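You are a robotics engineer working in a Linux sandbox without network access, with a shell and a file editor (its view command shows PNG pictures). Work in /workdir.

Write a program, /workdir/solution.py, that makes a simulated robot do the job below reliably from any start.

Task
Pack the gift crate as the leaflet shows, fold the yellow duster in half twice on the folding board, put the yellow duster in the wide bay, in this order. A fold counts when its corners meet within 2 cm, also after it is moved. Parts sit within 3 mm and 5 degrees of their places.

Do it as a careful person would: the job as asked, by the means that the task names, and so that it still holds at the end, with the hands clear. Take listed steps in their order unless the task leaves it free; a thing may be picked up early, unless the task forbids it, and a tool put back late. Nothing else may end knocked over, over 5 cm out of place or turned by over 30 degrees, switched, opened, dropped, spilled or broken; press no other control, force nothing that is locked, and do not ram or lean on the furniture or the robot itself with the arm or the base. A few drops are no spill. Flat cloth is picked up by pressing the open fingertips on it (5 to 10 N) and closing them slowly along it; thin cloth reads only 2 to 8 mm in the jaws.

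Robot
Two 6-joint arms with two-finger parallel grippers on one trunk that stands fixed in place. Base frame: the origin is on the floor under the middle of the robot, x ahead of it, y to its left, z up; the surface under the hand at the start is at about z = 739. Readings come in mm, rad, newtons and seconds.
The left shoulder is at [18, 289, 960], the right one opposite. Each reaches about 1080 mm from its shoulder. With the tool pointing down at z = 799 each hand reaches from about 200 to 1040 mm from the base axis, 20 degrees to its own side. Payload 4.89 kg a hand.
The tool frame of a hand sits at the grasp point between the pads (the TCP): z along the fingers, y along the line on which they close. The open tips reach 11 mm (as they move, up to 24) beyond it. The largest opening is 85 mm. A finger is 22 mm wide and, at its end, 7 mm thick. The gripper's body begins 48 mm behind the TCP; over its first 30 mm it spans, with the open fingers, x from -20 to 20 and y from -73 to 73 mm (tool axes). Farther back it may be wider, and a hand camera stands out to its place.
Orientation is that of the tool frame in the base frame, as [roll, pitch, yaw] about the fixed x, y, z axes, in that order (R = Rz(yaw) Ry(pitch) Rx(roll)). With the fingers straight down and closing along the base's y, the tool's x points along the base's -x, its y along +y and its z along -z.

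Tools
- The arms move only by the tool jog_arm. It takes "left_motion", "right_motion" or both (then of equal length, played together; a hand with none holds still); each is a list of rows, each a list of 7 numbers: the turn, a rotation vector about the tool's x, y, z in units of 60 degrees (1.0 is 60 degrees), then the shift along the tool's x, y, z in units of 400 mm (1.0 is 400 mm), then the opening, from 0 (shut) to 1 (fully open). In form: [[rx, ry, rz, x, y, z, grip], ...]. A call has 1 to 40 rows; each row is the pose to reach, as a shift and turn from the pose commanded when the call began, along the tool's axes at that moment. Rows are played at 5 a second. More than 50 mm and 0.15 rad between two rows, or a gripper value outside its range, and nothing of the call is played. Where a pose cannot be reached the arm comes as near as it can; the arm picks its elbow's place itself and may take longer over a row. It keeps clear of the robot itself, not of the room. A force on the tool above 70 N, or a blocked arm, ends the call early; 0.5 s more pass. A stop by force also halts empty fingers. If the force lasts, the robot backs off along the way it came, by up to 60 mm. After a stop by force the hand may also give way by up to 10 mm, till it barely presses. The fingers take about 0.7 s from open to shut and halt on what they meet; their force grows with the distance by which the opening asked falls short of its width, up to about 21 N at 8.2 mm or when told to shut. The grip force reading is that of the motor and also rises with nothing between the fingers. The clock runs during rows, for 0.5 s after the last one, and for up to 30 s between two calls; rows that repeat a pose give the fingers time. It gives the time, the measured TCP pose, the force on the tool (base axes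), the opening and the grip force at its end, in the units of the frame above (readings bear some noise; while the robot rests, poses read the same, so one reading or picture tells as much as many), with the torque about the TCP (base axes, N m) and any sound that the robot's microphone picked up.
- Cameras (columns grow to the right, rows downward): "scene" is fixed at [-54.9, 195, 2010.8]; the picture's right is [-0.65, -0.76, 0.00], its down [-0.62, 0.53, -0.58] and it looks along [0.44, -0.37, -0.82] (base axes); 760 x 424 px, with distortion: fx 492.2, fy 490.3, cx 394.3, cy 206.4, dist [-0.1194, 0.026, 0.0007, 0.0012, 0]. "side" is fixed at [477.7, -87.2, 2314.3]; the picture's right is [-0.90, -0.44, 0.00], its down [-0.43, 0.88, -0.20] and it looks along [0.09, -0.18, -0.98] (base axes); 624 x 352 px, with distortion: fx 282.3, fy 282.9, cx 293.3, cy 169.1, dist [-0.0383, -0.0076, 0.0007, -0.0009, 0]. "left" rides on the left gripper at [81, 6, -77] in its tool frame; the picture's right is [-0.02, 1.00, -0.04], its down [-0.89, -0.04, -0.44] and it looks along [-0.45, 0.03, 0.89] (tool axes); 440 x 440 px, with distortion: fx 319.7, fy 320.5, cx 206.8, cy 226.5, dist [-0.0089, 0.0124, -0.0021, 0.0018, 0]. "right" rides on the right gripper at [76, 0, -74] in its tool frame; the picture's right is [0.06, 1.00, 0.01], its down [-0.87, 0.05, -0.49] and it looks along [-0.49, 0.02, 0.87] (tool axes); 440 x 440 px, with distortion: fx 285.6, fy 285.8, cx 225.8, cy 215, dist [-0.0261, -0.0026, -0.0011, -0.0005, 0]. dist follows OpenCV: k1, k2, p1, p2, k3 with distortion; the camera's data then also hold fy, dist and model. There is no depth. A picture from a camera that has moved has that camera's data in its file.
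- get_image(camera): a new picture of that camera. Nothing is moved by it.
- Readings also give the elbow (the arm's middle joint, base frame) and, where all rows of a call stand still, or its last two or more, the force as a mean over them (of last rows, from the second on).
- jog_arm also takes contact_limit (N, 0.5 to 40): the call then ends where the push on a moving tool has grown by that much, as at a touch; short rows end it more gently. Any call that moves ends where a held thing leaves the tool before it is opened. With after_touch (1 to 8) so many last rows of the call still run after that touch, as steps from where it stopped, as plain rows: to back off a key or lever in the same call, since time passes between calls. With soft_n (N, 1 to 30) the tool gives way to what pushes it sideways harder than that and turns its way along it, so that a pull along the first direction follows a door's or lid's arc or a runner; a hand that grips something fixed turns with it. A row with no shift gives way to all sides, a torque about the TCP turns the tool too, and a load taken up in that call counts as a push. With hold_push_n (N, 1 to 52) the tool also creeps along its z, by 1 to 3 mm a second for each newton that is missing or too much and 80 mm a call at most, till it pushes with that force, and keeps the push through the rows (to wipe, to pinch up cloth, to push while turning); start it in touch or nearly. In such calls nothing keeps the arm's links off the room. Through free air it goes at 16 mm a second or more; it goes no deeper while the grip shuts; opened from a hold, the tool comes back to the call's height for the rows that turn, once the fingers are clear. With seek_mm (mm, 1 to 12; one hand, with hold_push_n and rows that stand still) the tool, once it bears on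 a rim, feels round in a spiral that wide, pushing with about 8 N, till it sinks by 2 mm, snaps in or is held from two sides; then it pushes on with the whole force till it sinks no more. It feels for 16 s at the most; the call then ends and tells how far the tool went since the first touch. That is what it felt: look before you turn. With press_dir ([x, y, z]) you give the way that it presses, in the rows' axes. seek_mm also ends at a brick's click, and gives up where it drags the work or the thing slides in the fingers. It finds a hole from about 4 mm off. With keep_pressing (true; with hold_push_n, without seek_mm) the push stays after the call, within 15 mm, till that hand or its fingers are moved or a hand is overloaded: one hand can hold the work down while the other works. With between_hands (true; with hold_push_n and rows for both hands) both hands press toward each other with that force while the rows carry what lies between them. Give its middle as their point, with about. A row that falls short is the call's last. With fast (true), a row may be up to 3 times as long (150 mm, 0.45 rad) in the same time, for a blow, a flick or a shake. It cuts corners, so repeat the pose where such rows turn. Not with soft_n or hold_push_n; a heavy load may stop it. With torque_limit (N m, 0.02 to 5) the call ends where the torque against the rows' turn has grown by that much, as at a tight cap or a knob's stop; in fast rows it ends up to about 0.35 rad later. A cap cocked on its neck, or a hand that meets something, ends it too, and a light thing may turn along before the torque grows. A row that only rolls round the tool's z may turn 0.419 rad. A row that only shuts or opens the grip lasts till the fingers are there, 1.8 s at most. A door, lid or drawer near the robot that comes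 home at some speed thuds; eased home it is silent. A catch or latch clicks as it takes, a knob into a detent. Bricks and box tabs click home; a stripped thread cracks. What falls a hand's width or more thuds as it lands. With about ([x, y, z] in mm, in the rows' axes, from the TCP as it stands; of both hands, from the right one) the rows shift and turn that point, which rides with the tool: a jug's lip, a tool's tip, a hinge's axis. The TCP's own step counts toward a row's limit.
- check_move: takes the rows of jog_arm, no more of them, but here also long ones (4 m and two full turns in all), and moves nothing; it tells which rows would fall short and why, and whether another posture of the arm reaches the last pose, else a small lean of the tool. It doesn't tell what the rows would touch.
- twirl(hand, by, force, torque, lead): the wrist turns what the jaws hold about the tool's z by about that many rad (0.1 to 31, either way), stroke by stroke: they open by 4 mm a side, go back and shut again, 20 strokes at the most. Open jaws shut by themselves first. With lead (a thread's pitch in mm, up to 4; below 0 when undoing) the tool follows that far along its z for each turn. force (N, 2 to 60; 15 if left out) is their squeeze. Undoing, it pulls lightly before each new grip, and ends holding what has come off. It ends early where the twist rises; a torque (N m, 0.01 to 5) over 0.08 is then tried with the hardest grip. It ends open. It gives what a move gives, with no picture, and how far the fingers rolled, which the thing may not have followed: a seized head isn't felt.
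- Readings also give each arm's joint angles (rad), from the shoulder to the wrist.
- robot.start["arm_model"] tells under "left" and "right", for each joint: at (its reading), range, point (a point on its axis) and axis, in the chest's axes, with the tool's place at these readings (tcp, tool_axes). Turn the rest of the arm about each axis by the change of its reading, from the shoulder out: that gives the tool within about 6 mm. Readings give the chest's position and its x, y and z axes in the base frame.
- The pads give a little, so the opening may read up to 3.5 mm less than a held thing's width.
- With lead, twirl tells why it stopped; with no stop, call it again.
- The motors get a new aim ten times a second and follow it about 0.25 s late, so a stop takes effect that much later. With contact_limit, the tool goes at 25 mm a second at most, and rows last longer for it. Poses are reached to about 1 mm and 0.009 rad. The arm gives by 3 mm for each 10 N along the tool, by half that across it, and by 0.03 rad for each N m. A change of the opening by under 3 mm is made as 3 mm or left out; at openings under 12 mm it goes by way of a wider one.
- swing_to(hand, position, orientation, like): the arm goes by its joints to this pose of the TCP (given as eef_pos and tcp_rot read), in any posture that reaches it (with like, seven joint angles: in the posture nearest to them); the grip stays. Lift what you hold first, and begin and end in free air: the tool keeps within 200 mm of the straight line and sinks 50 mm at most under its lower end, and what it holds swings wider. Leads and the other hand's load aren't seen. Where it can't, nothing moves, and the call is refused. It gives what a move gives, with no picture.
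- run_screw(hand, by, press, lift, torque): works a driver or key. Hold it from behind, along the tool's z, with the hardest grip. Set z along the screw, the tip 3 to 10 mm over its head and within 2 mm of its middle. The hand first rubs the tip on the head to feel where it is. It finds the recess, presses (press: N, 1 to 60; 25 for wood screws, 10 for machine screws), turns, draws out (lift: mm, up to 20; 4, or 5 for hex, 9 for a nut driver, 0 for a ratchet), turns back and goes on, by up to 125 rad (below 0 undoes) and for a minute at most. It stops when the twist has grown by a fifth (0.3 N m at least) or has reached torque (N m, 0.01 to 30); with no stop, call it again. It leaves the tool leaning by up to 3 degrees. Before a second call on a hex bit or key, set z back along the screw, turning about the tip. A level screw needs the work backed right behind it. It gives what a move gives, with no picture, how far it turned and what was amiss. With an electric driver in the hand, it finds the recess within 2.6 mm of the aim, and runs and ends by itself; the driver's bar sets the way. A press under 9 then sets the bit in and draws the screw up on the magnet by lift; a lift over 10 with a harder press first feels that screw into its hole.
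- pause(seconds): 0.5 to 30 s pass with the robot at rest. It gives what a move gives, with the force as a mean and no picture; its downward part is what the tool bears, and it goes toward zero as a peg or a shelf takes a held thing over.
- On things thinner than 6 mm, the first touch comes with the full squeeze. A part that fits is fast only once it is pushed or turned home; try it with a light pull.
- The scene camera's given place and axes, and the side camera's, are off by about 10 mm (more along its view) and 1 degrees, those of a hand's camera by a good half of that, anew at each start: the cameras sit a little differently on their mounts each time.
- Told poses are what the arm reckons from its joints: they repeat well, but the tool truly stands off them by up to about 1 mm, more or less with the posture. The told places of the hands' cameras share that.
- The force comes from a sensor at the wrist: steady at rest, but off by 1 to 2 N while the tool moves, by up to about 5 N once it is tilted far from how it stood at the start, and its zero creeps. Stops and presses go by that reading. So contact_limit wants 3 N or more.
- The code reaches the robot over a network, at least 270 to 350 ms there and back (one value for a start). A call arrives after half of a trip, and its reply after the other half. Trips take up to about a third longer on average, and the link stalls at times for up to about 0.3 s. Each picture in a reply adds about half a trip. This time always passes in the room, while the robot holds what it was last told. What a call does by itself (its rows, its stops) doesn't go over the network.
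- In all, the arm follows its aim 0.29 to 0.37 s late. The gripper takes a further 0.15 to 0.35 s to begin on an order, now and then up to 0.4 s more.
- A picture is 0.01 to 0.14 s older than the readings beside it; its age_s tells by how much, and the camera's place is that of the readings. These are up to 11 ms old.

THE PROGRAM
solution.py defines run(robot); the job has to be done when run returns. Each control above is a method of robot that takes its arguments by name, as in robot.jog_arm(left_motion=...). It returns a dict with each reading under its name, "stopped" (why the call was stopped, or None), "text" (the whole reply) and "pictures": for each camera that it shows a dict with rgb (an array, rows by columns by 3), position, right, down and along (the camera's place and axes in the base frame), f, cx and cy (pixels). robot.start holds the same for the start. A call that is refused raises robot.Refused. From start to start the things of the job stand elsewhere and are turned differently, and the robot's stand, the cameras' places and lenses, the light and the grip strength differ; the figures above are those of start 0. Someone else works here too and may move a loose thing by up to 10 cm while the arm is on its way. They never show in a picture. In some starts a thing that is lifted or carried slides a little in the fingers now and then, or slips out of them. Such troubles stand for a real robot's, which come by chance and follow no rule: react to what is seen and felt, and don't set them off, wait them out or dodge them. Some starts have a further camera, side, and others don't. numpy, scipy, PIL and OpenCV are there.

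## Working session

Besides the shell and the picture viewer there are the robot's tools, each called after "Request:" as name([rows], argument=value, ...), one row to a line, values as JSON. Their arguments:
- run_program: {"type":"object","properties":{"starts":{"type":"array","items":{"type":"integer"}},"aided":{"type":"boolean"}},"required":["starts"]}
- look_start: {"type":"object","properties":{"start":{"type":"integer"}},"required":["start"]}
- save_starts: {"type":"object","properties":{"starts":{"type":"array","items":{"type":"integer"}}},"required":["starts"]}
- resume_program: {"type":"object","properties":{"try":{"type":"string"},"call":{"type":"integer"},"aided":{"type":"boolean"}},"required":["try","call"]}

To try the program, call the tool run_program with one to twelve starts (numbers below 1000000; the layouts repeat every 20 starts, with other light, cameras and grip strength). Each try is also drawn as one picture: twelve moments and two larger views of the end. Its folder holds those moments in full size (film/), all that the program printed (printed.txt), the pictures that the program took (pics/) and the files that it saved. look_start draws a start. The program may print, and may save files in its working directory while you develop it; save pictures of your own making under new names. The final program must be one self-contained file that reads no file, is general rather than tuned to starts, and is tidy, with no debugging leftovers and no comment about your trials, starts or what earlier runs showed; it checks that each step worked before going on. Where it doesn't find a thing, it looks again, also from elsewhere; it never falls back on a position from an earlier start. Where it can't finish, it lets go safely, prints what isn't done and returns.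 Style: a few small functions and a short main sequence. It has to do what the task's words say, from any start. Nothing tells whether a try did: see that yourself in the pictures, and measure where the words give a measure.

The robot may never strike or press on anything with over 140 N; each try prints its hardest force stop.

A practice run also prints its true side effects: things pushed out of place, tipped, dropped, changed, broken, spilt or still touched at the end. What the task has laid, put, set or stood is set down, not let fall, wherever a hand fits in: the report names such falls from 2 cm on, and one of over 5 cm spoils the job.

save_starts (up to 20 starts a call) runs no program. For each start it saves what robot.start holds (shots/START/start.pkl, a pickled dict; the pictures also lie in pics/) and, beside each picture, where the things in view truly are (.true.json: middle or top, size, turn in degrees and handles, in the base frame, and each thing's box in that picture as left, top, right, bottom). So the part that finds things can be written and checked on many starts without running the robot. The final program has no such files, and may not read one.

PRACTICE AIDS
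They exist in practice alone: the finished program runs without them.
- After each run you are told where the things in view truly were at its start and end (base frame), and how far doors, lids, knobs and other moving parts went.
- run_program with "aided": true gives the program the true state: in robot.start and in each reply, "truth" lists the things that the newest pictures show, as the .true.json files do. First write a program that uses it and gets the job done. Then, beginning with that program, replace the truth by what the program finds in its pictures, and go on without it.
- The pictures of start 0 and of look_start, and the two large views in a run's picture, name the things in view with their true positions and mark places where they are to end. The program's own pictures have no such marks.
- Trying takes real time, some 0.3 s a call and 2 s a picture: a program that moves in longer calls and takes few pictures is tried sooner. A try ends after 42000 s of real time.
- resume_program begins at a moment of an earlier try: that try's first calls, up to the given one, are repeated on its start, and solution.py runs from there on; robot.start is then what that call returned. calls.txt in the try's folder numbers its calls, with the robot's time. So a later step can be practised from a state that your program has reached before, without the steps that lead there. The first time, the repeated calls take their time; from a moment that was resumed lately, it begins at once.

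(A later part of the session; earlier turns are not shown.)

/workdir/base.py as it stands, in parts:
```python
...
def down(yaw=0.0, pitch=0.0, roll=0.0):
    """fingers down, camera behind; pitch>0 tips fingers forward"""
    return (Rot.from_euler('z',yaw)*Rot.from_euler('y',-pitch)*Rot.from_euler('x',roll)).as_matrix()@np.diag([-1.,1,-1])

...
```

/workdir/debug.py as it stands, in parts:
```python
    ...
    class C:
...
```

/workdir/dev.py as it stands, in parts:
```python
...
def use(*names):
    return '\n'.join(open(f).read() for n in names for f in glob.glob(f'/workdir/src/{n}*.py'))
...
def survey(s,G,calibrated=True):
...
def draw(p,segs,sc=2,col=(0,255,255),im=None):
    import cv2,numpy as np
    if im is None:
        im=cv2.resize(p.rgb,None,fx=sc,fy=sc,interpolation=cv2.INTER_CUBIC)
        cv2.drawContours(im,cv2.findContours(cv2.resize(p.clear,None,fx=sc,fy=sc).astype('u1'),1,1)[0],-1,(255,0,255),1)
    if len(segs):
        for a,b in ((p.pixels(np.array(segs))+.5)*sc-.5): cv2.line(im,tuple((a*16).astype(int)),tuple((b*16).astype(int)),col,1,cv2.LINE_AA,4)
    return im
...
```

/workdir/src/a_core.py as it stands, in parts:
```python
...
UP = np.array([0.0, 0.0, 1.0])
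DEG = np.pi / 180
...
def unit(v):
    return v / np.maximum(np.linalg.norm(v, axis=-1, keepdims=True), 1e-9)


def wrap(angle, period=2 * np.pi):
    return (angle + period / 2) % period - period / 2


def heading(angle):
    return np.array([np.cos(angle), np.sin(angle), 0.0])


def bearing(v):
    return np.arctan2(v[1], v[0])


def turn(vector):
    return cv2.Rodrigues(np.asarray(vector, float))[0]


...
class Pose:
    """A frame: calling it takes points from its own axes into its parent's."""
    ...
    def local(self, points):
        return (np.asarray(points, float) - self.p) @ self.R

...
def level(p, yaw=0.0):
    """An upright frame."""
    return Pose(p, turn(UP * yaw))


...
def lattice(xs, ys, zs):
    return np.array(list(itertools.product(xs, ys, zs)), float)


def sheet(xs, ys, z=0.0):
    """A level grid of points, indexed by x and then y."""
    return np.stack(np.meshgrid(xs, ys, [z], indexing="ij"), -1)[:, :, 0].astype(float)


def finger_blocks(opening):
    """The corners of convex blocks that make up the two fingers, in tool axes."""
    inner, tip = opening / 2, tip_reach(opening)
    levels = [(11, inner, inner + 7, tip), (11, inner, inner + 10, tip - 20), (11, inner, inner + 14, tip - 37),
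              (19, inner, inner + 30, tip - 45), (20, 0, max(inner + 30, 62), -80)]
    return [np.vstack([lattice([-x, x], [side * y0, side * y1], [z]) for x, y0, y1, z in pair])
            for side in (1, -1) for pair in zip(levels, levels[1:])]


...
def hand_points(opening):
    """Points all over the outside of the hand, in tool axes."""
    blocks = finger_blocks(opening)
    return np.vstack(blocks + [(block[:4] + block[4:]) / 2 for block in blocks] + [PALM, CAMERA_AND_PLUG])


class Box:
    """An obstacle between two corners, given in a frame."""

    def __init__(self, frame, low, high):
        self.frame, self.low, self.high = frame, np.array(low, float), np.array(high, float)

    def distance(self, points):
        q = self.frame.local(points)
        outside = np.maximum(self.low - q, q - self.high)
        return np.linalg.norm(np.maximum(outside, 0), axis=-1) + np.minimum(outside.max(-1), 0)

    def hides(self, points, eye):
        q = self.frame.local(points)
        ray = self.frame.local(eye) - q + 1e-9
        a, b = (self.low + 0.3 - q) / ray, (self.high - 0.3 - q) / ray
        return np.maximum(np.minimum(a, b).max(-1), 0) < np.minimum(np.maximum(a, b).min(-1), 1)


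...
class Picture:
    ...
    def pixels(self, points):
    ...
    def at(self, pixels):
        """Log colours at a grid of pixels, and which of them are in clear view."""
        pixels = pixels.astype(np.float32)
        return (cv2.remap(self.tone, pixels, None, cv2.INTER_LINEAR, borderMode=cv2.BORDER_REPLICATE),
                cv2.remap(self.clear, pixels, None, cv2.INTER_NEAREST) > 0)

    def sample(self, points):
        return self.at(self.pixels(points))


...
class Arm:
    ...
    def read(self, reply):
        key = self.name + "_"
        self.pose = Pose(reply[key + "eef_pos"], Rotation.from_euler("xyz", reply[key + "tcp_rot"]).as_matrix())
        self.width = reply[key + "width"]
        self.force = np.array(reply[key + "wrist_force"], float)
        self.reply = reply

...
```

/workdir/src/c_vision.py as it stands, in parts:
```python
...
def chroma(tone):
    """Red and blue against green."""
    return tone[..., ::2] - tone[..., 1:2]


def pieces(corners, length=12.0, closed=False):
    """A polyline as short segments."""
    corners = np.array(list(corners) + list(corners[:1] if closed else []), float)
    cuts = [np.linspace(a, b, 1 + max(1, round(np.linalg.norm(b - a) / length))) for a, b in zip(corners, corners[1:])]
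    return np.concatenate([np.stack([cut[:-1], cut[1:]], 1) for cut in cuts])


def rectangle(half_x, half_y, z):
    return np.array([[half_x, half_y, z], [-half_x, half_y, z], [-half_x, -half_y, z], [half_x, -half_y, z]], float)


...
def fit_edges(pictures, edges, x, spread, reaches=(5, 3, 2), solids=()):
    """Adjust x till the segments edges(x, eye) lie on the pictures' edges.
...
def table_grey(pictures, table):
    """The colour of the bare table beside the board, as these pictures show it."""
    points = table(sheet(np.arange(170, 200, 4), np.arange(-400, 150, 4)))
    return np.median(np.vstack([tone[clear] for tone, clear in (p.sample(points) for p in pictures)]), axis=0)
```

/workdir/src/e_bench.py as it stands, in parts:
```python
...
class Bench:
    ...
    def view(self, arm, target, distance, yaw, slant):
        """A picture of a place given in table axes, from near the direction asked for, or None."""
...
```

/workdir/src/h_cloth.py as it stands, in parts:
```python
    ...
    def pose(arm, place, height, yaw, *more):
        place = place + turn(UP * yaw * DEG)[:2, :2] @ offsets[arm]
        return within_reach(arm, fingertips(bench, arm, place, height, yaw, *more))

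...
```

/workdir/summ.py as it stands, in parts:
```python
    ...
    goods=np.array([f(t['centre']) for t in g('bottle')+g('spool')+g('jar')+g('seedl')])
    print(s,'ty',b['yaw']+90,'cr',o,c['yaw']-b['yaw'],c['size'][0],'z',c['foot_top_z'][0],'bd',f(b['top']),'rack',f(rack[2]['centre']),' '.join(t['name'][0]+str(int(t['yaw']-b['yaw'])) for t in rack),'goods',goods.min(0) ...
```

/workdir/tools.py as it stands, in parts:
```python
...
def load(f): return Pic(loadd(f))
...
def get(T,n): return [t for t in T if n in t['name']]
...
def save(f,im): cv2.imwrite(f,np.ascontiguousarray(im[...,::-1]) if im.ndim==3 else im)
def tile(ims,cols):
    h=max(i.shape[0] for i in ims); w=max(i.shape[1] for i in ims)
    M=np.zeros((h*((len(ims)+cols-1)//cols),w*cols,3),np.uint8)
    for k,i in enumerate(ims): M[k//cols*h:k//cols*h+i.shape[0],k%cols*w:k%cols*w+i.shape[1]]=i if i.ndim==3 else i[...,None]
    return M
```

View /workdir/v/a.png

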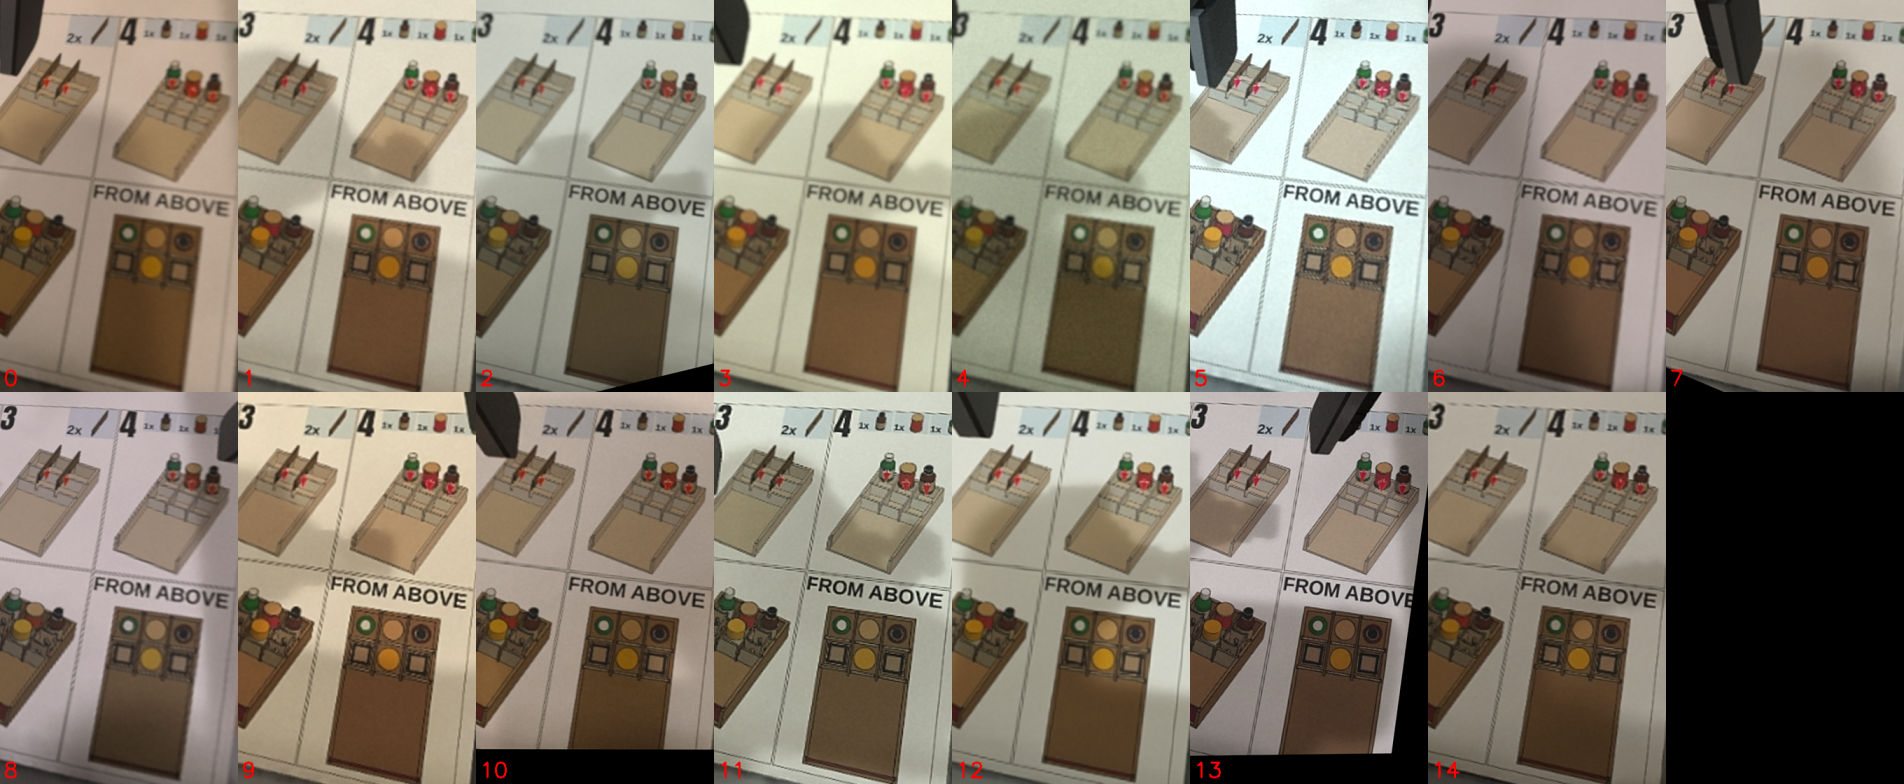

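```bash
cd /workdir && cat > t_x.py <<'E'
from dev import *
exec(use('a_','b_','c_'))
ims=[]; C={}
for s in range(15):
    arms,pics,T,table=survey(s,globals())
    for n in arms: arms[n].grey=table_grey([p for p in pics if p.arm==n and p.tag in('cal','crate')],table)
    col=[]
    for n in ('feed','oil','spool','wax','pot'):
        for t in get(T,n)[:2 if n=='pot' else 1]:
            top=np.array([*t['centre'][:2],t['foot_top_z'][1]]); G=top+sheet(np.arange(40,-40,-.67),np.arange(40,-40,-.67))
            S=[p.sample(G) for p in pics]; tone=np.ma.array([a-p.owner.grey for (a,ok),p in zip(S,pics)],mask=[np.repeat(~ok[...,None],3,2) for a,ok in S])
            m=np.ma.mean(tone,0).filled(0); col.append(np.uint8(np.clip(np.exp(m)*115-12,0,255)))
            c=m[52:68,52:68].mean((0,1)); r=np.hypot(*np.mgrid[-60:60,-60:60])*.67; ring=m[(r>14)&(r<20)].mean(0)
            C.setdefault(n,[]).append([c[1],*chroma(c),ring[1],*chroma(ring)])
    ims.append(np.vstack(col))
for n in C: print(n,np.mean(C[n],0),'\n   ',np.min(C[n],0),np.max(C[n],0))
save('v/a.png',tile(ims,15))
E
python3 t_x.py
```

```text
feed [ 0.65 -0.01  0.05 -0.04 -0.08 -0.07] 
    [ 0.49 -0.04 -0.02 -0.17 -0.22 -0.15] [0.89 0.03 0.16 0.14 0.04 0.07]
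oil [-0.43 -0.01  0.08 -0.34  0.07 -0.03] 
    [-0.73 -0.04  0.01 -0.71  0.01 -0.09] [-0.15  0.04  0.18 -0.2   0.15  0.06]
spool [ 0.32  0.17 -0.26  0.3   0.16 -0.24] 
    [ 0.09  0.1  -0.42  0.08  0.1  -0.36] [ 0.5   0.23 -0.13  0.49  0.23 -0.13]
wax [ 0.38  0.19 -0.87  0.36  0.18 -0.82] 
    [ 0.15  0.12 -1.08  0.14  0.12 -1.04] [ 0.51  0.29 -0.5   0.51  0.28 -0.5 ]
pot [-0.72  0.15 -0.15 -0.41  0.13 -0.14] 
    [-1.05  0.11 -0.23 -0.66  0.09 -0.22] [-0.46  0.22 -0.05 -0.17  0.19 -0.05]
```

View /workdir/v/a.png

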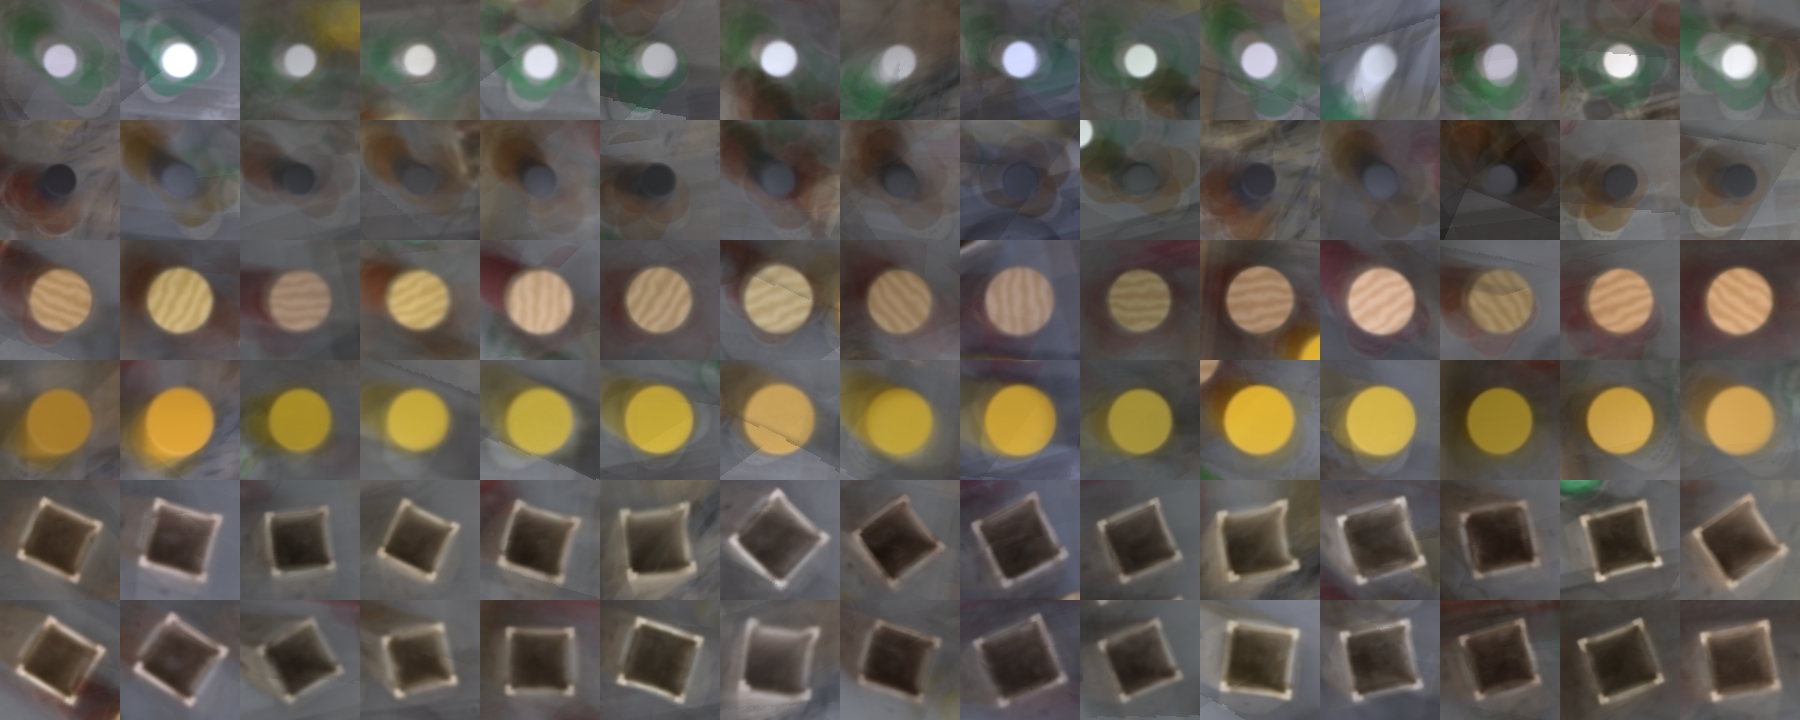

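```bash
cd /workdir && cat > t_x.py <<'E'
from dev import *
exec(use('a_','b_','c_'))
ims=[]; C={}
def merged(pics,G,hide=()):
    S=[p.sample(G) for p in pics]
    S=[(a,ok&~np.any([np.zeros_like(ok)]+[h.hides(G,p.pose.p) for h in hide],0)) for (a,ok),p in zip(S,pics)]
    tone=np.ma.array([a-p.owner.grey for (a,ok),p in zip(S,pics)],mask=[np.repeat(~ok[...,None],3,2) for a,ok in S])
    return np.ma.mean(tone,0).filled(0)
show=lambda m,g=115:np.uint8(np.clip(np.exp(m)*g-12,0,255))
for s in range(15):
    arms,pics,T,table=survey(s,globals()); sc=get(T,'crate')[0]['size'][1]/302
    for n in arms: arms[n].grey=table_grey([p for p in pics if p.arm==n and p.tag in('cal','crate')],table)
    col=[show(merged(pics,table(sheet(np.arange(204,4,-.75),np.arange(-400,-625,-.75),44*sc))))]
    B=get(T,'divider')+get(T,'name'); F=[level(t['centre'],t['yaw']*DEG) for t in B]; boxes=[Box(f,-np.array(t['size'])/2,np.array(t['size'])/2) for f,t in zip(F,B)]
    for t,f in zip(B,F):
        m=merged(pics,f(sheet(np.arange(-20,20),[-1,0,1],19.5*sc))).mean((0,1)); C.setdefault(t['name'],[]).append([m[1],*chroma(m)])
        if 'short' not in t['name']: continue
        sg=np.sign(f.local(table([-300,-500,0]))[1])
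        G=f(lattice(np.arange(-75,75,.5),[sg*3],np.arange(25,-25,-.5)).reshape(300,100,3).transpose(1,0,2))
        use_=[p for p in pics if sg*unit(f.local(p.pose.p))[1]>.3]
        col.append(show(merged(use_,G,boxes),200))
    ims.append(np.vstack(col))
for n in C: print(n,np.mean(C[n],0),np.min(C[n],0),np.max(C[n],0))
save('v/a.png',tile(ims[:12],6))
E
python3 t_x.py
```

```text
long pale divider [ 0.22  0.06 -0.08] [-0.07  0.   -0.17] [0.43 0.1  0.01]
short dark divider [-0.24  0.21 -0.2 ] [-0.47  0.13 -0.35] [ 0.02  0.27 -0.1 ]
name board [-0.6   0.72  0.  ] [-0.75  0.62 -0.25] [-0.35  0.8   0.23]
```

View /workdir/v/a.png

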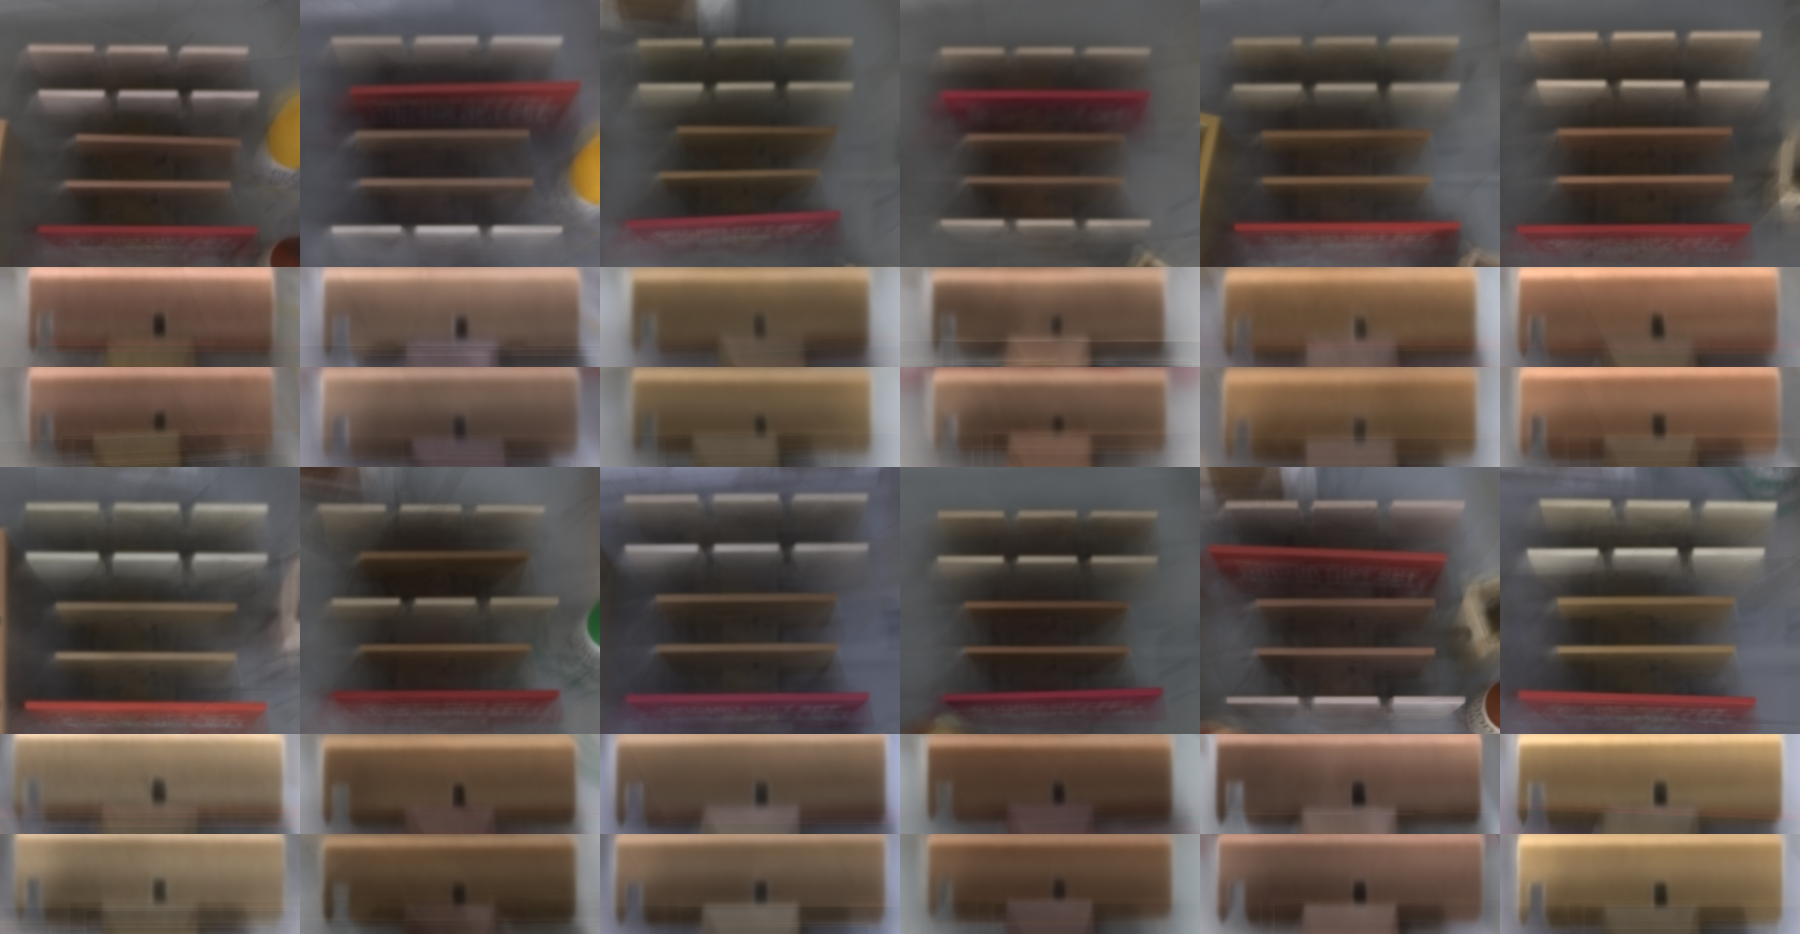

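```bash
cd /workdir && python3 - <<'E'
import re
s=open('src/a_core.py').read()
old=s[s.index('class Box:'):s.index('    def hides(self')]
new='''class Box:
    """An obstacle between two corners, given in a frame; its upright edges may be rounded."""

    def __init__(self, frame, low, high, radius=0.0):
        self.frame, self.low, self.high, self.radius = frame, np.array(low, float), np.array(high, float), radius

    def distance(self, points):
        q = self.frame.local(points)
        x, y, z = np.moveaxis(np.maximum(self.low - q, q - self.high), -1, 0)
        return beyond(beyond(x + self.radius, y + self.radius) - self.radius, z)

'''
s=s.replace(old,'''def beyond(a, b):
    """The signed distance from a corner, given those from its two faces."""
    return np.hypot(np.maximum(a, 0), np.maximum(b, 0)) + np.minimum(np.maximum(a, b), 0)


'''+new)
s=s.replace("lattice([-x, x], [side * y0, side * y1], [z])","lattice([-x, 0, x], [side * y0, side * y1], [z])").replace("(block[:4] + block[4:]) / 2","(block[:6] + block[6:]) / 2")
open('src/a_core.py','w').write(s)
E
cat > src/d_things.py <<'E'


# ---------------------------------------------------------------- the crate and its parts

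def merge(samples):
    """The mean of several pictures' values, each where it has a clear view."""
    total = sum(values * clear[..., None] for values, clear in samples)
    return total / np.maximum(sum(clear for _, clear in samples), 1)[..., None]


def shade(tone):
    """Brightness, red and blue."""
    return np.concatenate([tone[..., 1:2], chroma(tone)], -1)


def from_above(pictures, points):
    """Per point of a level grid: the way its edges run, as a vector of twice their angle, and its shade."""
    samples = []
    for picture in pictures:
        tone, clear = picture.sample(points)
        dx, dy = np.gradient(cv2.GaussianBlur(tone, (0, 0), 0.8), axis=(0, 1))
        xx, yy, xy = (dx * dx).sum(-1), (dy * dy).sum(-1), (dx * dy).sum(-1)
        run = np.stack([yy - xx, -2 * xy], -1) / (xx + yy + 0.004)[..., None]
        samples.append((np.concatenate([run, shade(tone - picture.owner.grey)], -1), clear))
    return np.float32(merge(samples))


def gather(image, cells, weights=1.0):
    """Per cell of the image: the weighted mean of the cells at these offsets from it."""
    cells = np.round(cells).astype(int)
    reach = np.abs(cells).max(0)
    kernel = np.zeros(2 * reach + 1, np.float32)
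    np.add.at(kernel, tuple((cells + reach).T), weights / len(cells))
    return cv2.filter2D(image, -1, kernel, borderType=cv2.BORDER_CONSTANT)


def ring(radius, z, count=24):
    return np.array([radius * heading(angle) + z * UP for angle in np.arange(count) * 2 * np.pi / count])


class Thing:
    """An upright thing. Its measures hold for scale 1, in a frame under the middle of its foot.

    Each kind gives rims (its level outlines), patches (points, their shade, and the leeway of that),
    blocks (the arguments of Boxes) and edges(eye).
    """
    pose, scale, patches = None, 1.0, ()

    def solids(self, pose=None):
        return [Box(pose or self.pose, *(self.scale * np.array(v) for v in block)) for block in self.blocks]

    def spot(self, pictures, area, half_size, yaws, scales=None, cell=1.0, taken=()):
        """Look for the best match round the origin of the frame that it would stand on. Returns how good it is."""
        grid = sheet(*(np.arange(-half, half, cell) for half in half_size))
        heights = {points[..., 2].max() for points in self.rims + [patch[0] for patch in self.patches]}
        layers = {z: from_above(pictures, area(grid + self.scale * z * UP)) for z in heights}
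        free = np.all([box.distance(area(grid + 20 * UP)) > 8 for box in taken], axis=0)
        best = -np.inf
        for yaw, scale in itertools.product(yaws, [self.scale] if scales is None else scales):
            to_cells = turn(UP * yaw * DEG)[:2].T * scale / cell
            score = np.where(free, 0.0, -9.0)
            for rim in self.rims:
                middles, angle = rim.mean(1) @ to_cells, 2 * bearing(((rim[:, 1] - rim[:, 0]) @ to_cells).T)
                for k, weights in enumerate((np.cos(angle), np.sin(angle))):
                    score = score + gather(layers[rim[0, 0, 2]][..., k], middles, weights) / len(self.rims)
            for points, colour, leeway in self.patches:
                miss = (gather(layers[points[0, 2]][..., 2:], points @ to_cells) - colour) / leeway
                score = score - 0.05 * np.minimum((miss ** 2).sum(-1), 12)
            if score.max() > best:
                best, self.scale = score.max(), scale
                self.pose = area @ level(grid.reshape(-1, 3)[score.argmax()], yaw * DEG)
        return best

    def fit(self, pictures, others=(), reaches=(5, 3, 2), resize=False):
        """Refine the pose by the edges in the pictures. Returns the share of them that was found."""
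        def posed(x):
            lift, growth = x[3:] if resize else (0, 0)
            return self.pose @ level([x[0], x[1], lift], x[2]), self.scale + growth

        def edges(x, eye):
            pose, scale = posed(x)
            return pose(scale * shapes[tuple(eye)])

        shapes = {tuple(p.pose.p): self.edges(self.pose.local(p.pose.p) / self.scale) for p in pictures}
        spread = [3, 3, 0.05] + [3, 0.02] * resize
        solids = [box for thing in (self, *others) for box in thing.solids()]
        x, share = fit_edges(pictures, edges, np.zeros(len(spread)), spread, reaches, solids)
        self.pose, self.scale = posed(x)
        return share


class Crate(Thing):
    """Its x runs from the open front to the back wall."""
    name = "gift crate"
    LENGTH, WIDTH, WALL, RIM, FLOOR = 151.0, 87.9, 7.35, 46.5, 5.5
    SIDE_GROOVES, BACK_GROOVES, GROOVE = (88.3, 30.7, -141.5), (27.8, -27.8), 3.25

    def __init__(self):
        x, y = self.LENGTH, self.WIDTH
        back, side = x - self.WALL, y - self.WALL
        self.outer = np.array([[-x, y, 0], [x, y, 0], [x, -y, 0], [-x, -y, 0]])
        self.inner = np.array([[-x, -side, 0], [back, -side, 0], [back, side, 0], [-x, side, 0]])
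        self.outline = np.vstack([self.outer, self.inner]) + self.RIM * UP
        self.rims = [pieces(self.outline, 2, closed=True)]
        self.blocks = [([-x, side, 0], [x, y, self.RIM]), ([-x, -y, 0], [x, -side, self.RIM]),
                       ([back, -y, 0], [x, y, self.RIM]), ([-x, -y, 0], [x, y, self.FLOOR])]
        lips = [-self.GROOVE, self.GROOVE]
        self.lips = np.vstack([lattice(np.add.outer(self.SIDE_GROOVES, lips).flat, [-side, side], [0]),
                               lattice([back], np.add.outer(self.BACK_GROOVES, lips).flat, [0])])

    def edges(self, eye):
        sill = self.inner[[0, 3]] + self.FLOOR * UP * (eye[0] > -self.LENGTH)
        grooves = [pieces([lip + 10 * UP, lip + self.RIM * UP], 9) for lip in self.lips]
        return np.vstack([pieces(self.outline, closed=True), pieces(sill), *grooves])

    def bulk(self):
        reach = self.scale * np.array([self.LENGTH + 7, self.WIDTH + 7, self.RIM + 4])
        return Box(self.pose, reach * [-1, -1, 0], reach)


class Slat(Thing):
    """A divider or the name board, standing on its edge along its x."""
    HEIGHT, THICKNESS = 39.0, 5.25

    def __init__(self, name, length, colour, leeway, slots=()):
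        self.name, self.half, self.slots = name, length / 2, slots
        self.top = rectangle(self.half, self.THICKNESS / 2, self.HEIGHT)
        self.rims = [pieces(self.top, 1, closed=True)] * 2 + [np.vstack([pieces(self.top[[0, 3]], 1),
                                                                         pieces(self.top[[1, 2]], 1)])]
        self.patches = [(lattice(np.arange(-self.half, self.half), [0], [self.HEIGHT]), colour, leeway)]
        self.blocks = [(self.top[2] * [1, 1, 0], self.top[0])]

    def edges(self, eye):
        uprights = [pieces([corner, corner - 30 * UP], 6) for corner in self.top]
        return np.vstack([pieces(self.top, closed=True), *uprights])


class Round(Thing):
    """A bottle, spool or jar, as drums (radius, from, to) stacked from the top down."""

    def __init__(self, name, drums, patches):
        self.name, self.drums, self.patches = name, drums, patches
        self.rims = [pieces(ring(drums[0][0], drums[0][2]), 1, closed=True)]
        self.blocks = [([-r, -r, low], [r, r, high], r) for r, low, high in drums]

    def edges(self, eye):
        lines = [pieces(ring(self.drums[0][0], self.drums[0][2]), closed=True)]
        for (radius, low, high), side in itertools.product(self.drums, (1, -1)):
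            flank = radius * heading(bearing(eye) + side * np.arccos(radius / max(np.hypot(*eye[:2]), radius)))
            lines.append(pieces([flank + low * UP, flank + high * UP], 8))
        return np.vstack(lines)


class Pot(Thing):
    name = "seedling pot"
    HALF, HEIGHT = 22.5, 62.0
    rims = [pieces(rectangle(22, 22, HEIGHT), 1, closed=True), pieces(rectangle(19, 19, HEIGHT), 1, closed=True)]
    patches = [(lattice(range(-12, 13, 2), range(-12, 13, 2), [HEIGHT]), [-0.72, 0.15, -0.15], [0.35, 0.08, 0.12])]
    blocks = [([-HALF, -HALF, 0], [HALF, HALF, HEIGHT])]

    def edges(self, eye):
        return np.vstack([pieces(rectangle(half, half, self.HEIGHT), 8, closed=True) for half in (22, 19)])


def kit():
    long = lambda: Slat("long divider", 165, [0.22, 0.06, -0.08], [0.35, 0.07, 0.12])
    short = lambda: Slat("short divider", 123, [-0.24, 0.21, -0.2], [0.35, 0.09, 0.15], (-53.7, 3.8))
    bottle = [(11.5, 72, 87), (18.5, 0, 55)]
    return [long(), long(), short(), short(),
            Round("twine spool", [(21, 0, 63)], [(ring(14, 63), [0.32, 0.17, -0.26], [0.3, 0.09, 0.16])]),
            Round("feed bottle", bottle, [(ring(6, 87), [0.65, 0, 0.05], [0.3, 0.08, 0.15]),
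                                          (ring(16, 57), [-0.2, -0.3, -0.1], [0.6, 0.2, 0.2])]),
            Round("oil bottle", bottle, [(ring(6, 87), [-0.43, 0, 0.08], [0.4, 0.08, 0.13]),
                                         (ring(16, 57), [-0.7, 0.25, -0.15], [0.4, 0.15, 0.2])]),
            Pot(), Pot(),
            Round("wax jar", [(22, 0, 61)], [(ring(14, 61), [0.38, 0.19, -0.85], [0.35, 0.12, 0.3])]),
            Slat("name board", 165, [-0.6, 0.72, 0], [0.35, 0.2, 0.3])]
E
cat > t_find.py <<'E'
from dev import *
exec(use('a_','b_','c_','d_'))
def setup(s):
    arms,pics,T,table=survey(s,globals())
    for n in arms: arms[n].grey=table_grey([p for p in pics if p.arm==n and p.tag in('cal','crate')],table)
    return arms,pics,T,table
def tr(T,part):
    key={'long divider':'long pale','short divider':'short dark'}.get(part.name,part.name)
    return min(get(T,key),key=lambda t:np.linalg.norm(np.array(t['centre'][:2])-part.pose.p[:2]))
if __name__=='__main__':
  for s in map(int,sys.argv[1:]):
    arms,pics,T,table=setup(s); t0=time.time()
    cp=[p for p in pics if p.tag in('cal','crate')]
    c=Crate(); q=c.spot(cp[::2],table@level([-10,-285,0]),(290,220),np.arange(-24,25,1.5),np.arange(.9,1.15,.02),2); sh=c.fit(cp,resize=True); sh=c.fit(cp,resize=True,reaches=(2,))
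    t=tr(T,c); print(s,'crate %.2f %.2f'%(q,sh),c.pose.p-[*t['centre'][:2],t['foot_top_z'][0]],'%.1f'%(c.pose.yaw/DEG-t['yaw']-90),'%.1f'%(c.scale*302-t['size'][1]),'%.0fs'%(time.time()-t0))
    parts=kit(); done=[c]; out=[]
    for part in parts:
        part.scale=c.scale; taken=[b for d in done[1:] for b in d.solids()]+[c.bulk()]
        if isinstance(part,Slat):
            P=[p for p in pics if p.tag=='rack']; q=part.spot(P,table@level([104,-509,5*c.scale]),(110,135),np.arange(84,96.1,1),taken=taken)
        else:
            P=[p for p in pics if p.tag=='goods']; q=part.spot(P,table@level([45,-520,0]),(260,170),np.arange(0,90,4) if isinstance(part,Pot) else [0],taken=taken)
        done.append(part); part.q=q; part.P=P; part.e0=part.pose.local(tr(T,part)['centre'])[:2]
    for part in parts:
        sh=part.fit(part.P,[d for d in done if d is not part]); t=tr(T,part)
        e=part.pose.local(t['centre'])[:2]; ye=wrap(part.pose.yaw/DEG-t['yaw'],90)*(not isinstance(part,Round))
        out.append('%s %.2f %.2f (%.0f %.0f)(%.1f %.1f %.0f)'%(part.name[:4],part.q,sh,*part.e0,*e,ye))
    print('  ',' | '.join(out),'%.0fs'%(time.time()-t0))
    pickle.dump([(d.pose.p,d.pose.R,d.scale) for d in done],open(f'cal/found{s}.pkl','wb'))
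E
python3 t_find.py 0 4
```

```text
0 crate 0.77 0.91 [ 0.51 -0.46  0.4 ] -0.4 -1.3 3s
   long 0.62 0.91 (0 -0)(0.2 -0.1 -0) | long 0.57 0.91 (-0 -2)(-0.2 -1.1 0) | shor 0.66 0.96 (1 -1)(0.5 -0.0 0) | shor 0.62 0.92 (0 -1)(0.1 -0.5 -0) | twin 0.85 0.95 (0 1)(0.1 0.3 -0) | feed 0.81 0.97 (1 -1)(0.5 0.0 -0) | oil  0.63 0.94 (-0 0)(0.3 0.0 0) | seed 0.63 0.70 (1 -0)(0.5 -0.0 -0) | seed 0.62 0.69 (1 -1)(0.3 -0.4 1) | wax  0.71 0.97 (1 -1)(1.0 -0.4 -0) | name 0.62 0.82 (1 -1)(0.4 -0.1 -0) 8s
4 crate 0.76 0.90 [-0.83 -0.86  0.19] 0.1 -1.1 3s
   long 0.61 0.89 (-1 -2)(0.1 -1.8 0) | long 0.53 0.88 (-1 -2)(-0.3 -2.2 0) | shor 0.67 0.91 (-1 -2)(-0.4 -1.5 0) | shor 0.66 0.90 (0 -2)(0.2 -1.0 0) | twin 0.85 0.96 (2 -0)(1.5 0.2 -0) | feed 0.76 0.86 (1 0)(1.2 0.5 -0) | oil  0.53 0.70 (1 0)(0.8 0.0 0) | seed 0.61 0.57 (1 0)(0.6 -0.2 -0) | seed 0.53 0.54 (-0 -1)(-0.4 -1.1 -0) | wax  0.77 0.97 (1 0)(0.7 -0.2 -0) | name 0.65 0.79 (0 -1)(0.4 -0.8 0) 8s
```

```bash
cd /workdir && (python3 t_find.py 1 2 3 5 6 7 > /tmp/a.txt & python3 t_find.py 8 9 10 11 12 13 14 > /tmp/b.txt; wait); cat /tmp/a.txt /tmp/b.txt | sed -E 's/\([-0-9]+ [-0-9]+\)\(/(/g; s/ -?0\)/)/g; s/0\./\./g; s/ \| /|/g'
```

```text
1 crate .77 .86 [ .6  -.11  .12] -.3 -1.0 3s
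   long .62 .78 (.6 .2)|long .61 .88 (.4 -.7)|shor .66 .91 (.1 -.2)|shor .62 .92 (.6 -.5)|twin .83 .91 (.5 .3)|feed .74 .90 (.4 -.1)|oil  .60 .80 (-.3 .2)|seed .63 .61 (.5 .3)|seed .61 .58 (.2 -.3)|wax  .68 .96 (1.1 .2)|name .71 .97 (.1 -.6) 9s
2 crate .75 .91 [-.64 -.67 -.42] .0 -.5 3s
   long .61 .90 (.8 -.3)|long .55 .86 (.5 -1.2)|shor .72 .91 (.7 -.3)|shor .70 .95 (.3 -.1)|twin .79 .83 (.3 .5)|feed .77 .83 (.6 .3)|oil  .61 .83 (-.2 .3)|seed .57 .59 (.3 .6)|seed .52 .56 (.3 -1.3 1)|wax  .80 .96 (.6 .6)|name .68 .84 (.1 -.3) 8s
3 crate .76 .90 [-.38  .09 -.17] .3 -.7 3s
   long .58 .85 (-.7 -.6)|long .56 .88 (-1.1 -.5)|shor .61 .92 (-.3 -.6)|shor .59 .92 (-1.3 -.6)|twin .79 .97 (.6 -.2)|feed .67 .89 (.5 -.1)|oil  .55 .83 (.2 .1)|seed .61 .61 (.4 .0)|seed .60 .56 (-1.1 -1.3)|wax  .79 .91 (.1 -1.2)|name .70 .98 (-.6 -.7) 8s
5 crate .75 .93 [-.65  .49 -.46] .5 -.7 3s
   long .67 .91 (-.9 .0)|long .62 .91 (-.3 -.5)|shor .72 .91 (-.4 -.0)|shor .71 .90 (-1.0 -.1)|twin .87 .92 (.3 -.0)|feed .67 .81 (.2 -.4)|oil  .69 .93 (.1 -.8)|seed .67 .61 (.6 .2 1)|seed .50 .57 (-1.4 -2.0 1)|wax  .84 .94 (-.3 -.3)|name .65 .85 (.2 .1) 9s
6 crate .66 .66 [3.29 .77 .26] .3 -1.8 3s
   long .60 .93 (-1.3 -.2)|long .59 .94 (-.5 -.3)|shor .66 .95 (-.4 .0)|shor .61 .92 (-1.1 .1)|twin .84 .97 (-.2 -1.1)|feed .74 .82 (-.7 -1.0)|oil  .55 .78 (-.2 -1.5)|seed .62 .72 (-.6 -.1)|seed .46 .60 (-.2 -1.4)|wax  .77 .88 (-.6 -.3)|name .67 .85 (-.7 .2) 9s
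7 crate .69 .73 [-.58  .45 -.35] .2 -.5 3s
   long .60 .91 (-.2 -1.5)|long .48 .90 (-.5 -2.0)|shor .66 .90 (-.3 -1.3)|shor .62 .93 (-.4 -1.6)|twin .85 .95 (1.3 -.2)|feed .58 .92 (1.1 .0)|oil  .64 .81 (.5 -.4)|seed .54 .68 (-.0 -.9)|seed .52 .64 (-.4 -1.1)|wax  .80 .97 (1.0 -.2)|name .70 .81 (-.4 -.8) 9s
8 crate .72 .82 [-.47  .33 -.43] .3 -.6 3s
   long .66 .90 (.8 -.3)|long .57 .91 (.7 -1.0)|shor .74 .93 (.2 -.4)|shor .74 .92 (-.3 -.2)|twin .82 .90 (.4 -.4)|feed .82 .76 (-.1 .7)|oil  .57 .80 (.1 .0)|seed .60 .61 (.7 .4)|seed .58 .53 (.1 -.8)|wax  .84 .90 (.1 .3)|name .73 .85 (.4 .4) 9s
9 crate .78 .92 [ .02 -.44 -.68] -.3 -.8 3s
   long .61 .91 (-.2 -.1)|long .53 .89 (.2 -.4)|shor .66 .94 (-.0 -.9)|shor .64 .91 (-.4 .0)|twin .80 .97 (.4 .1)|feed .78 .96 (.5 .6)|oil  .55 .82 (-.8 .6)|seed .64 .67 (-.0 -.0)|seed .62 .62 (.3 -.6 -1)|wax  .85 .99 (.8 .2)|name .67 .84 (-.1 -.6) 8s
10 crate .70 .91 [-.14  .66  .28] .3 -1.1 3s
   long .66 .88 (-.7 -.5)|long .54 .89 (-.6 -.4)|shor .68 .95 (-.7 -.2)|shor .60 .89 (-.0 .2)|twin .90 .92 (.0 -.1)|feed .80 .90 (.4 -.7)|oil  .65 .86 (.4 -.6)|seed .56 .61 (.0 -.5)|seed .46 .51 (1.3 -2.4 -3)|wax  .82 .94 (.0 -.5)|name .78 .98 (-.6 -.1) 8s
11 crate .76 .92 [-.66 -.08 -.6 ] -.1 -1.2 3s
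   long .68 .90 (.3 -1.3)|long .66 .91 (.4 -1.5)|shor .70 .89 (-.4 -.9)|shor .66 .91 (-.1 -.3)|twin .92 .93 (.7 1.1)|feed .61 .93 (1.8 .0)|oil  .52 .81 (.5 .6)|seed .65 .62 (1.0 .6)|seed .64 .60 (.1 .7)|wax  .85 .93 (.4 .8)|name .74 .64 (.1 -.3) 9s
12 crate .75 .89 [-.8  -.6  -.34] -.1 -1.0 3s
   long .61 .93 (.2 -.9 1)|long .58 .85 (-.1 -1.3)|shor .63 .85 (-.3 -.8)|shor .63 .86 (-.5 -.7 1)|twin .77 .87 (.8 .4)|feed .61 .73 (.9 .3)|oil  .66 .73 (-.3 .9)|seed .61 .64 (.1 .4)|seed .53 .61 (.2 .9)|wax  .82 .96 (.8 .3)|name .69 .84 (-.2 -.4) 9s
13 crate .77 .94 [-.04  .21  1.01] -.2 -.9 3s
   long .67 .93 (-.3 -.4)|long .63 .93 (.2 .2)|shor .66 .92 (.3 -.1)|shor .65 .94 (.3 -.2)|twin .85 .90 (.7 .3)|feed .79 .92 (.7 -.0)|oil  .67 .90 (.5 .1)|seed .62 .66 (.5 .5)|seed .59 .63 (1.9 .2)|wax  .88 .95 (.5 -.2)|name .77 .97 (.4 .2) 9s
14 crate .75 .86 [ .44  .18 -.48] .1 -.1 3s
   long .65 .91 (.0 -.7)|long .57 .88 (.2 -.8)|shor .68 .91 (-.1 -.8)|shor .58 .90 (.2 -.6 -1)|twin .86 .91 (1.0 -.1)|feed .69 .86 (1.0 -.5)|oil  .67 .82 (.8 -.1)|seed .65 .66 (.9 .5)|seed .60 .57 (1.1 -.6)|wax  .84 .96 (.6 -.1)|name .66 .85 (.3 -.7) 8s
```

```bash
cd /workdir && cat > t_x.py <<'E'
from t_find import *
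ims=[]
def found(s):
    D=[Crate()]+kit()
    for d,(p,R,sc) in zip(D,pickle.load(open(f'cal/found{s}.pkl','rb'))): d.pose=Pose(p,R); d.scale=sc
    return D
for s in (6,7):
    arms,pics,T,table=setup(s); cp=[p for p in pics if p.tag in('cal','crate')]; out=[]
    for p in cp:
        c=found(s)[0]; P0=c.pose; sh=c.fit([p]); out.append('%s %.2f %.1f %.1f'%(p.arm[0],sh,*P0.local(c.pose.p)[:2]))
    print(s,' | '.join(out), [t['centre'] for t in get(T,'crate')])
    c=found(s)[0]
    for p in (cp[6],): ims.append(draw(p,c.pose(c.scale*c.edges(c.pose.local(p.pose.p))),2)[::-1,::-1])
arms,pics,T,table=setup(5); D=found(5); crops=[]
for d in D[5:11]:
    P=sorted([p for p in pics if p.sample(d.pose([[[0,0,60],[0,0,0]]]))[1].all()],key=lambda p:np.linalg.norm(p.pose.p-d.pose.p))[:2]
    for p in P:
        im=draw(p,d.pose(d.scale*d.edges(d.pose.local(p.pose.p)/d.scale))[::2],3); u,v=(p.pixels(d.pose([0,0,40]))*3).astype(int)
        crops.append(np.pad(im,((150,150),(150,150),(0,0)))[v+4:v+296,u+4:u+296][::-1,::-1])
save('v/a.png',np.hstack([ims[0][:876,150:750],tile(crops,4)]))
E
python3 t_x.py
```

```text
6 l 0.93 -0.5 0.1 | l 0.94 -1.1 0.8 | l 0.95 -2.0 0.5 | l 0.91 -1.2 -0.1 | l 0.96 -1.7 -0.5 | l 0.89 -1.7 -1.3 | l 0.92 -2.6 -0.7 | r 0.81 -3.1 -1.0 | r 0.98 -2.2 -0.5 | r 0.93 -2.4 0.1 | r 0.83 -2.1 0.5 | r 0.80 -2.4 0.6 | r 0.91 -3.6 1.1 | r 0.92 -2.1 0.1 [[590.0, -121.0, 771.0]]
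7 l 0.85 -3.0 -0.3 | l 0.76 -1.1 -1.2 | l 0.92 -2.1 -1.6 | l 0.93 0.3 -0.3 | l 0.93 0.5 1.5 | l 0.88 -1.5 2.2 | l 0.90 -0.8 0.3 | r 0.97 0.4 0.5 | r 0.95 0.3 0.4 | r 0.93 -0.2 -0.2 | r 0.98 0.0 -0.1 | r 0.99 0.7 -0.3 | r 0.93 0.9 -0.1 | r 0.94 -0.2 0.3 [[633.0, -112.0, 765.0]]
```

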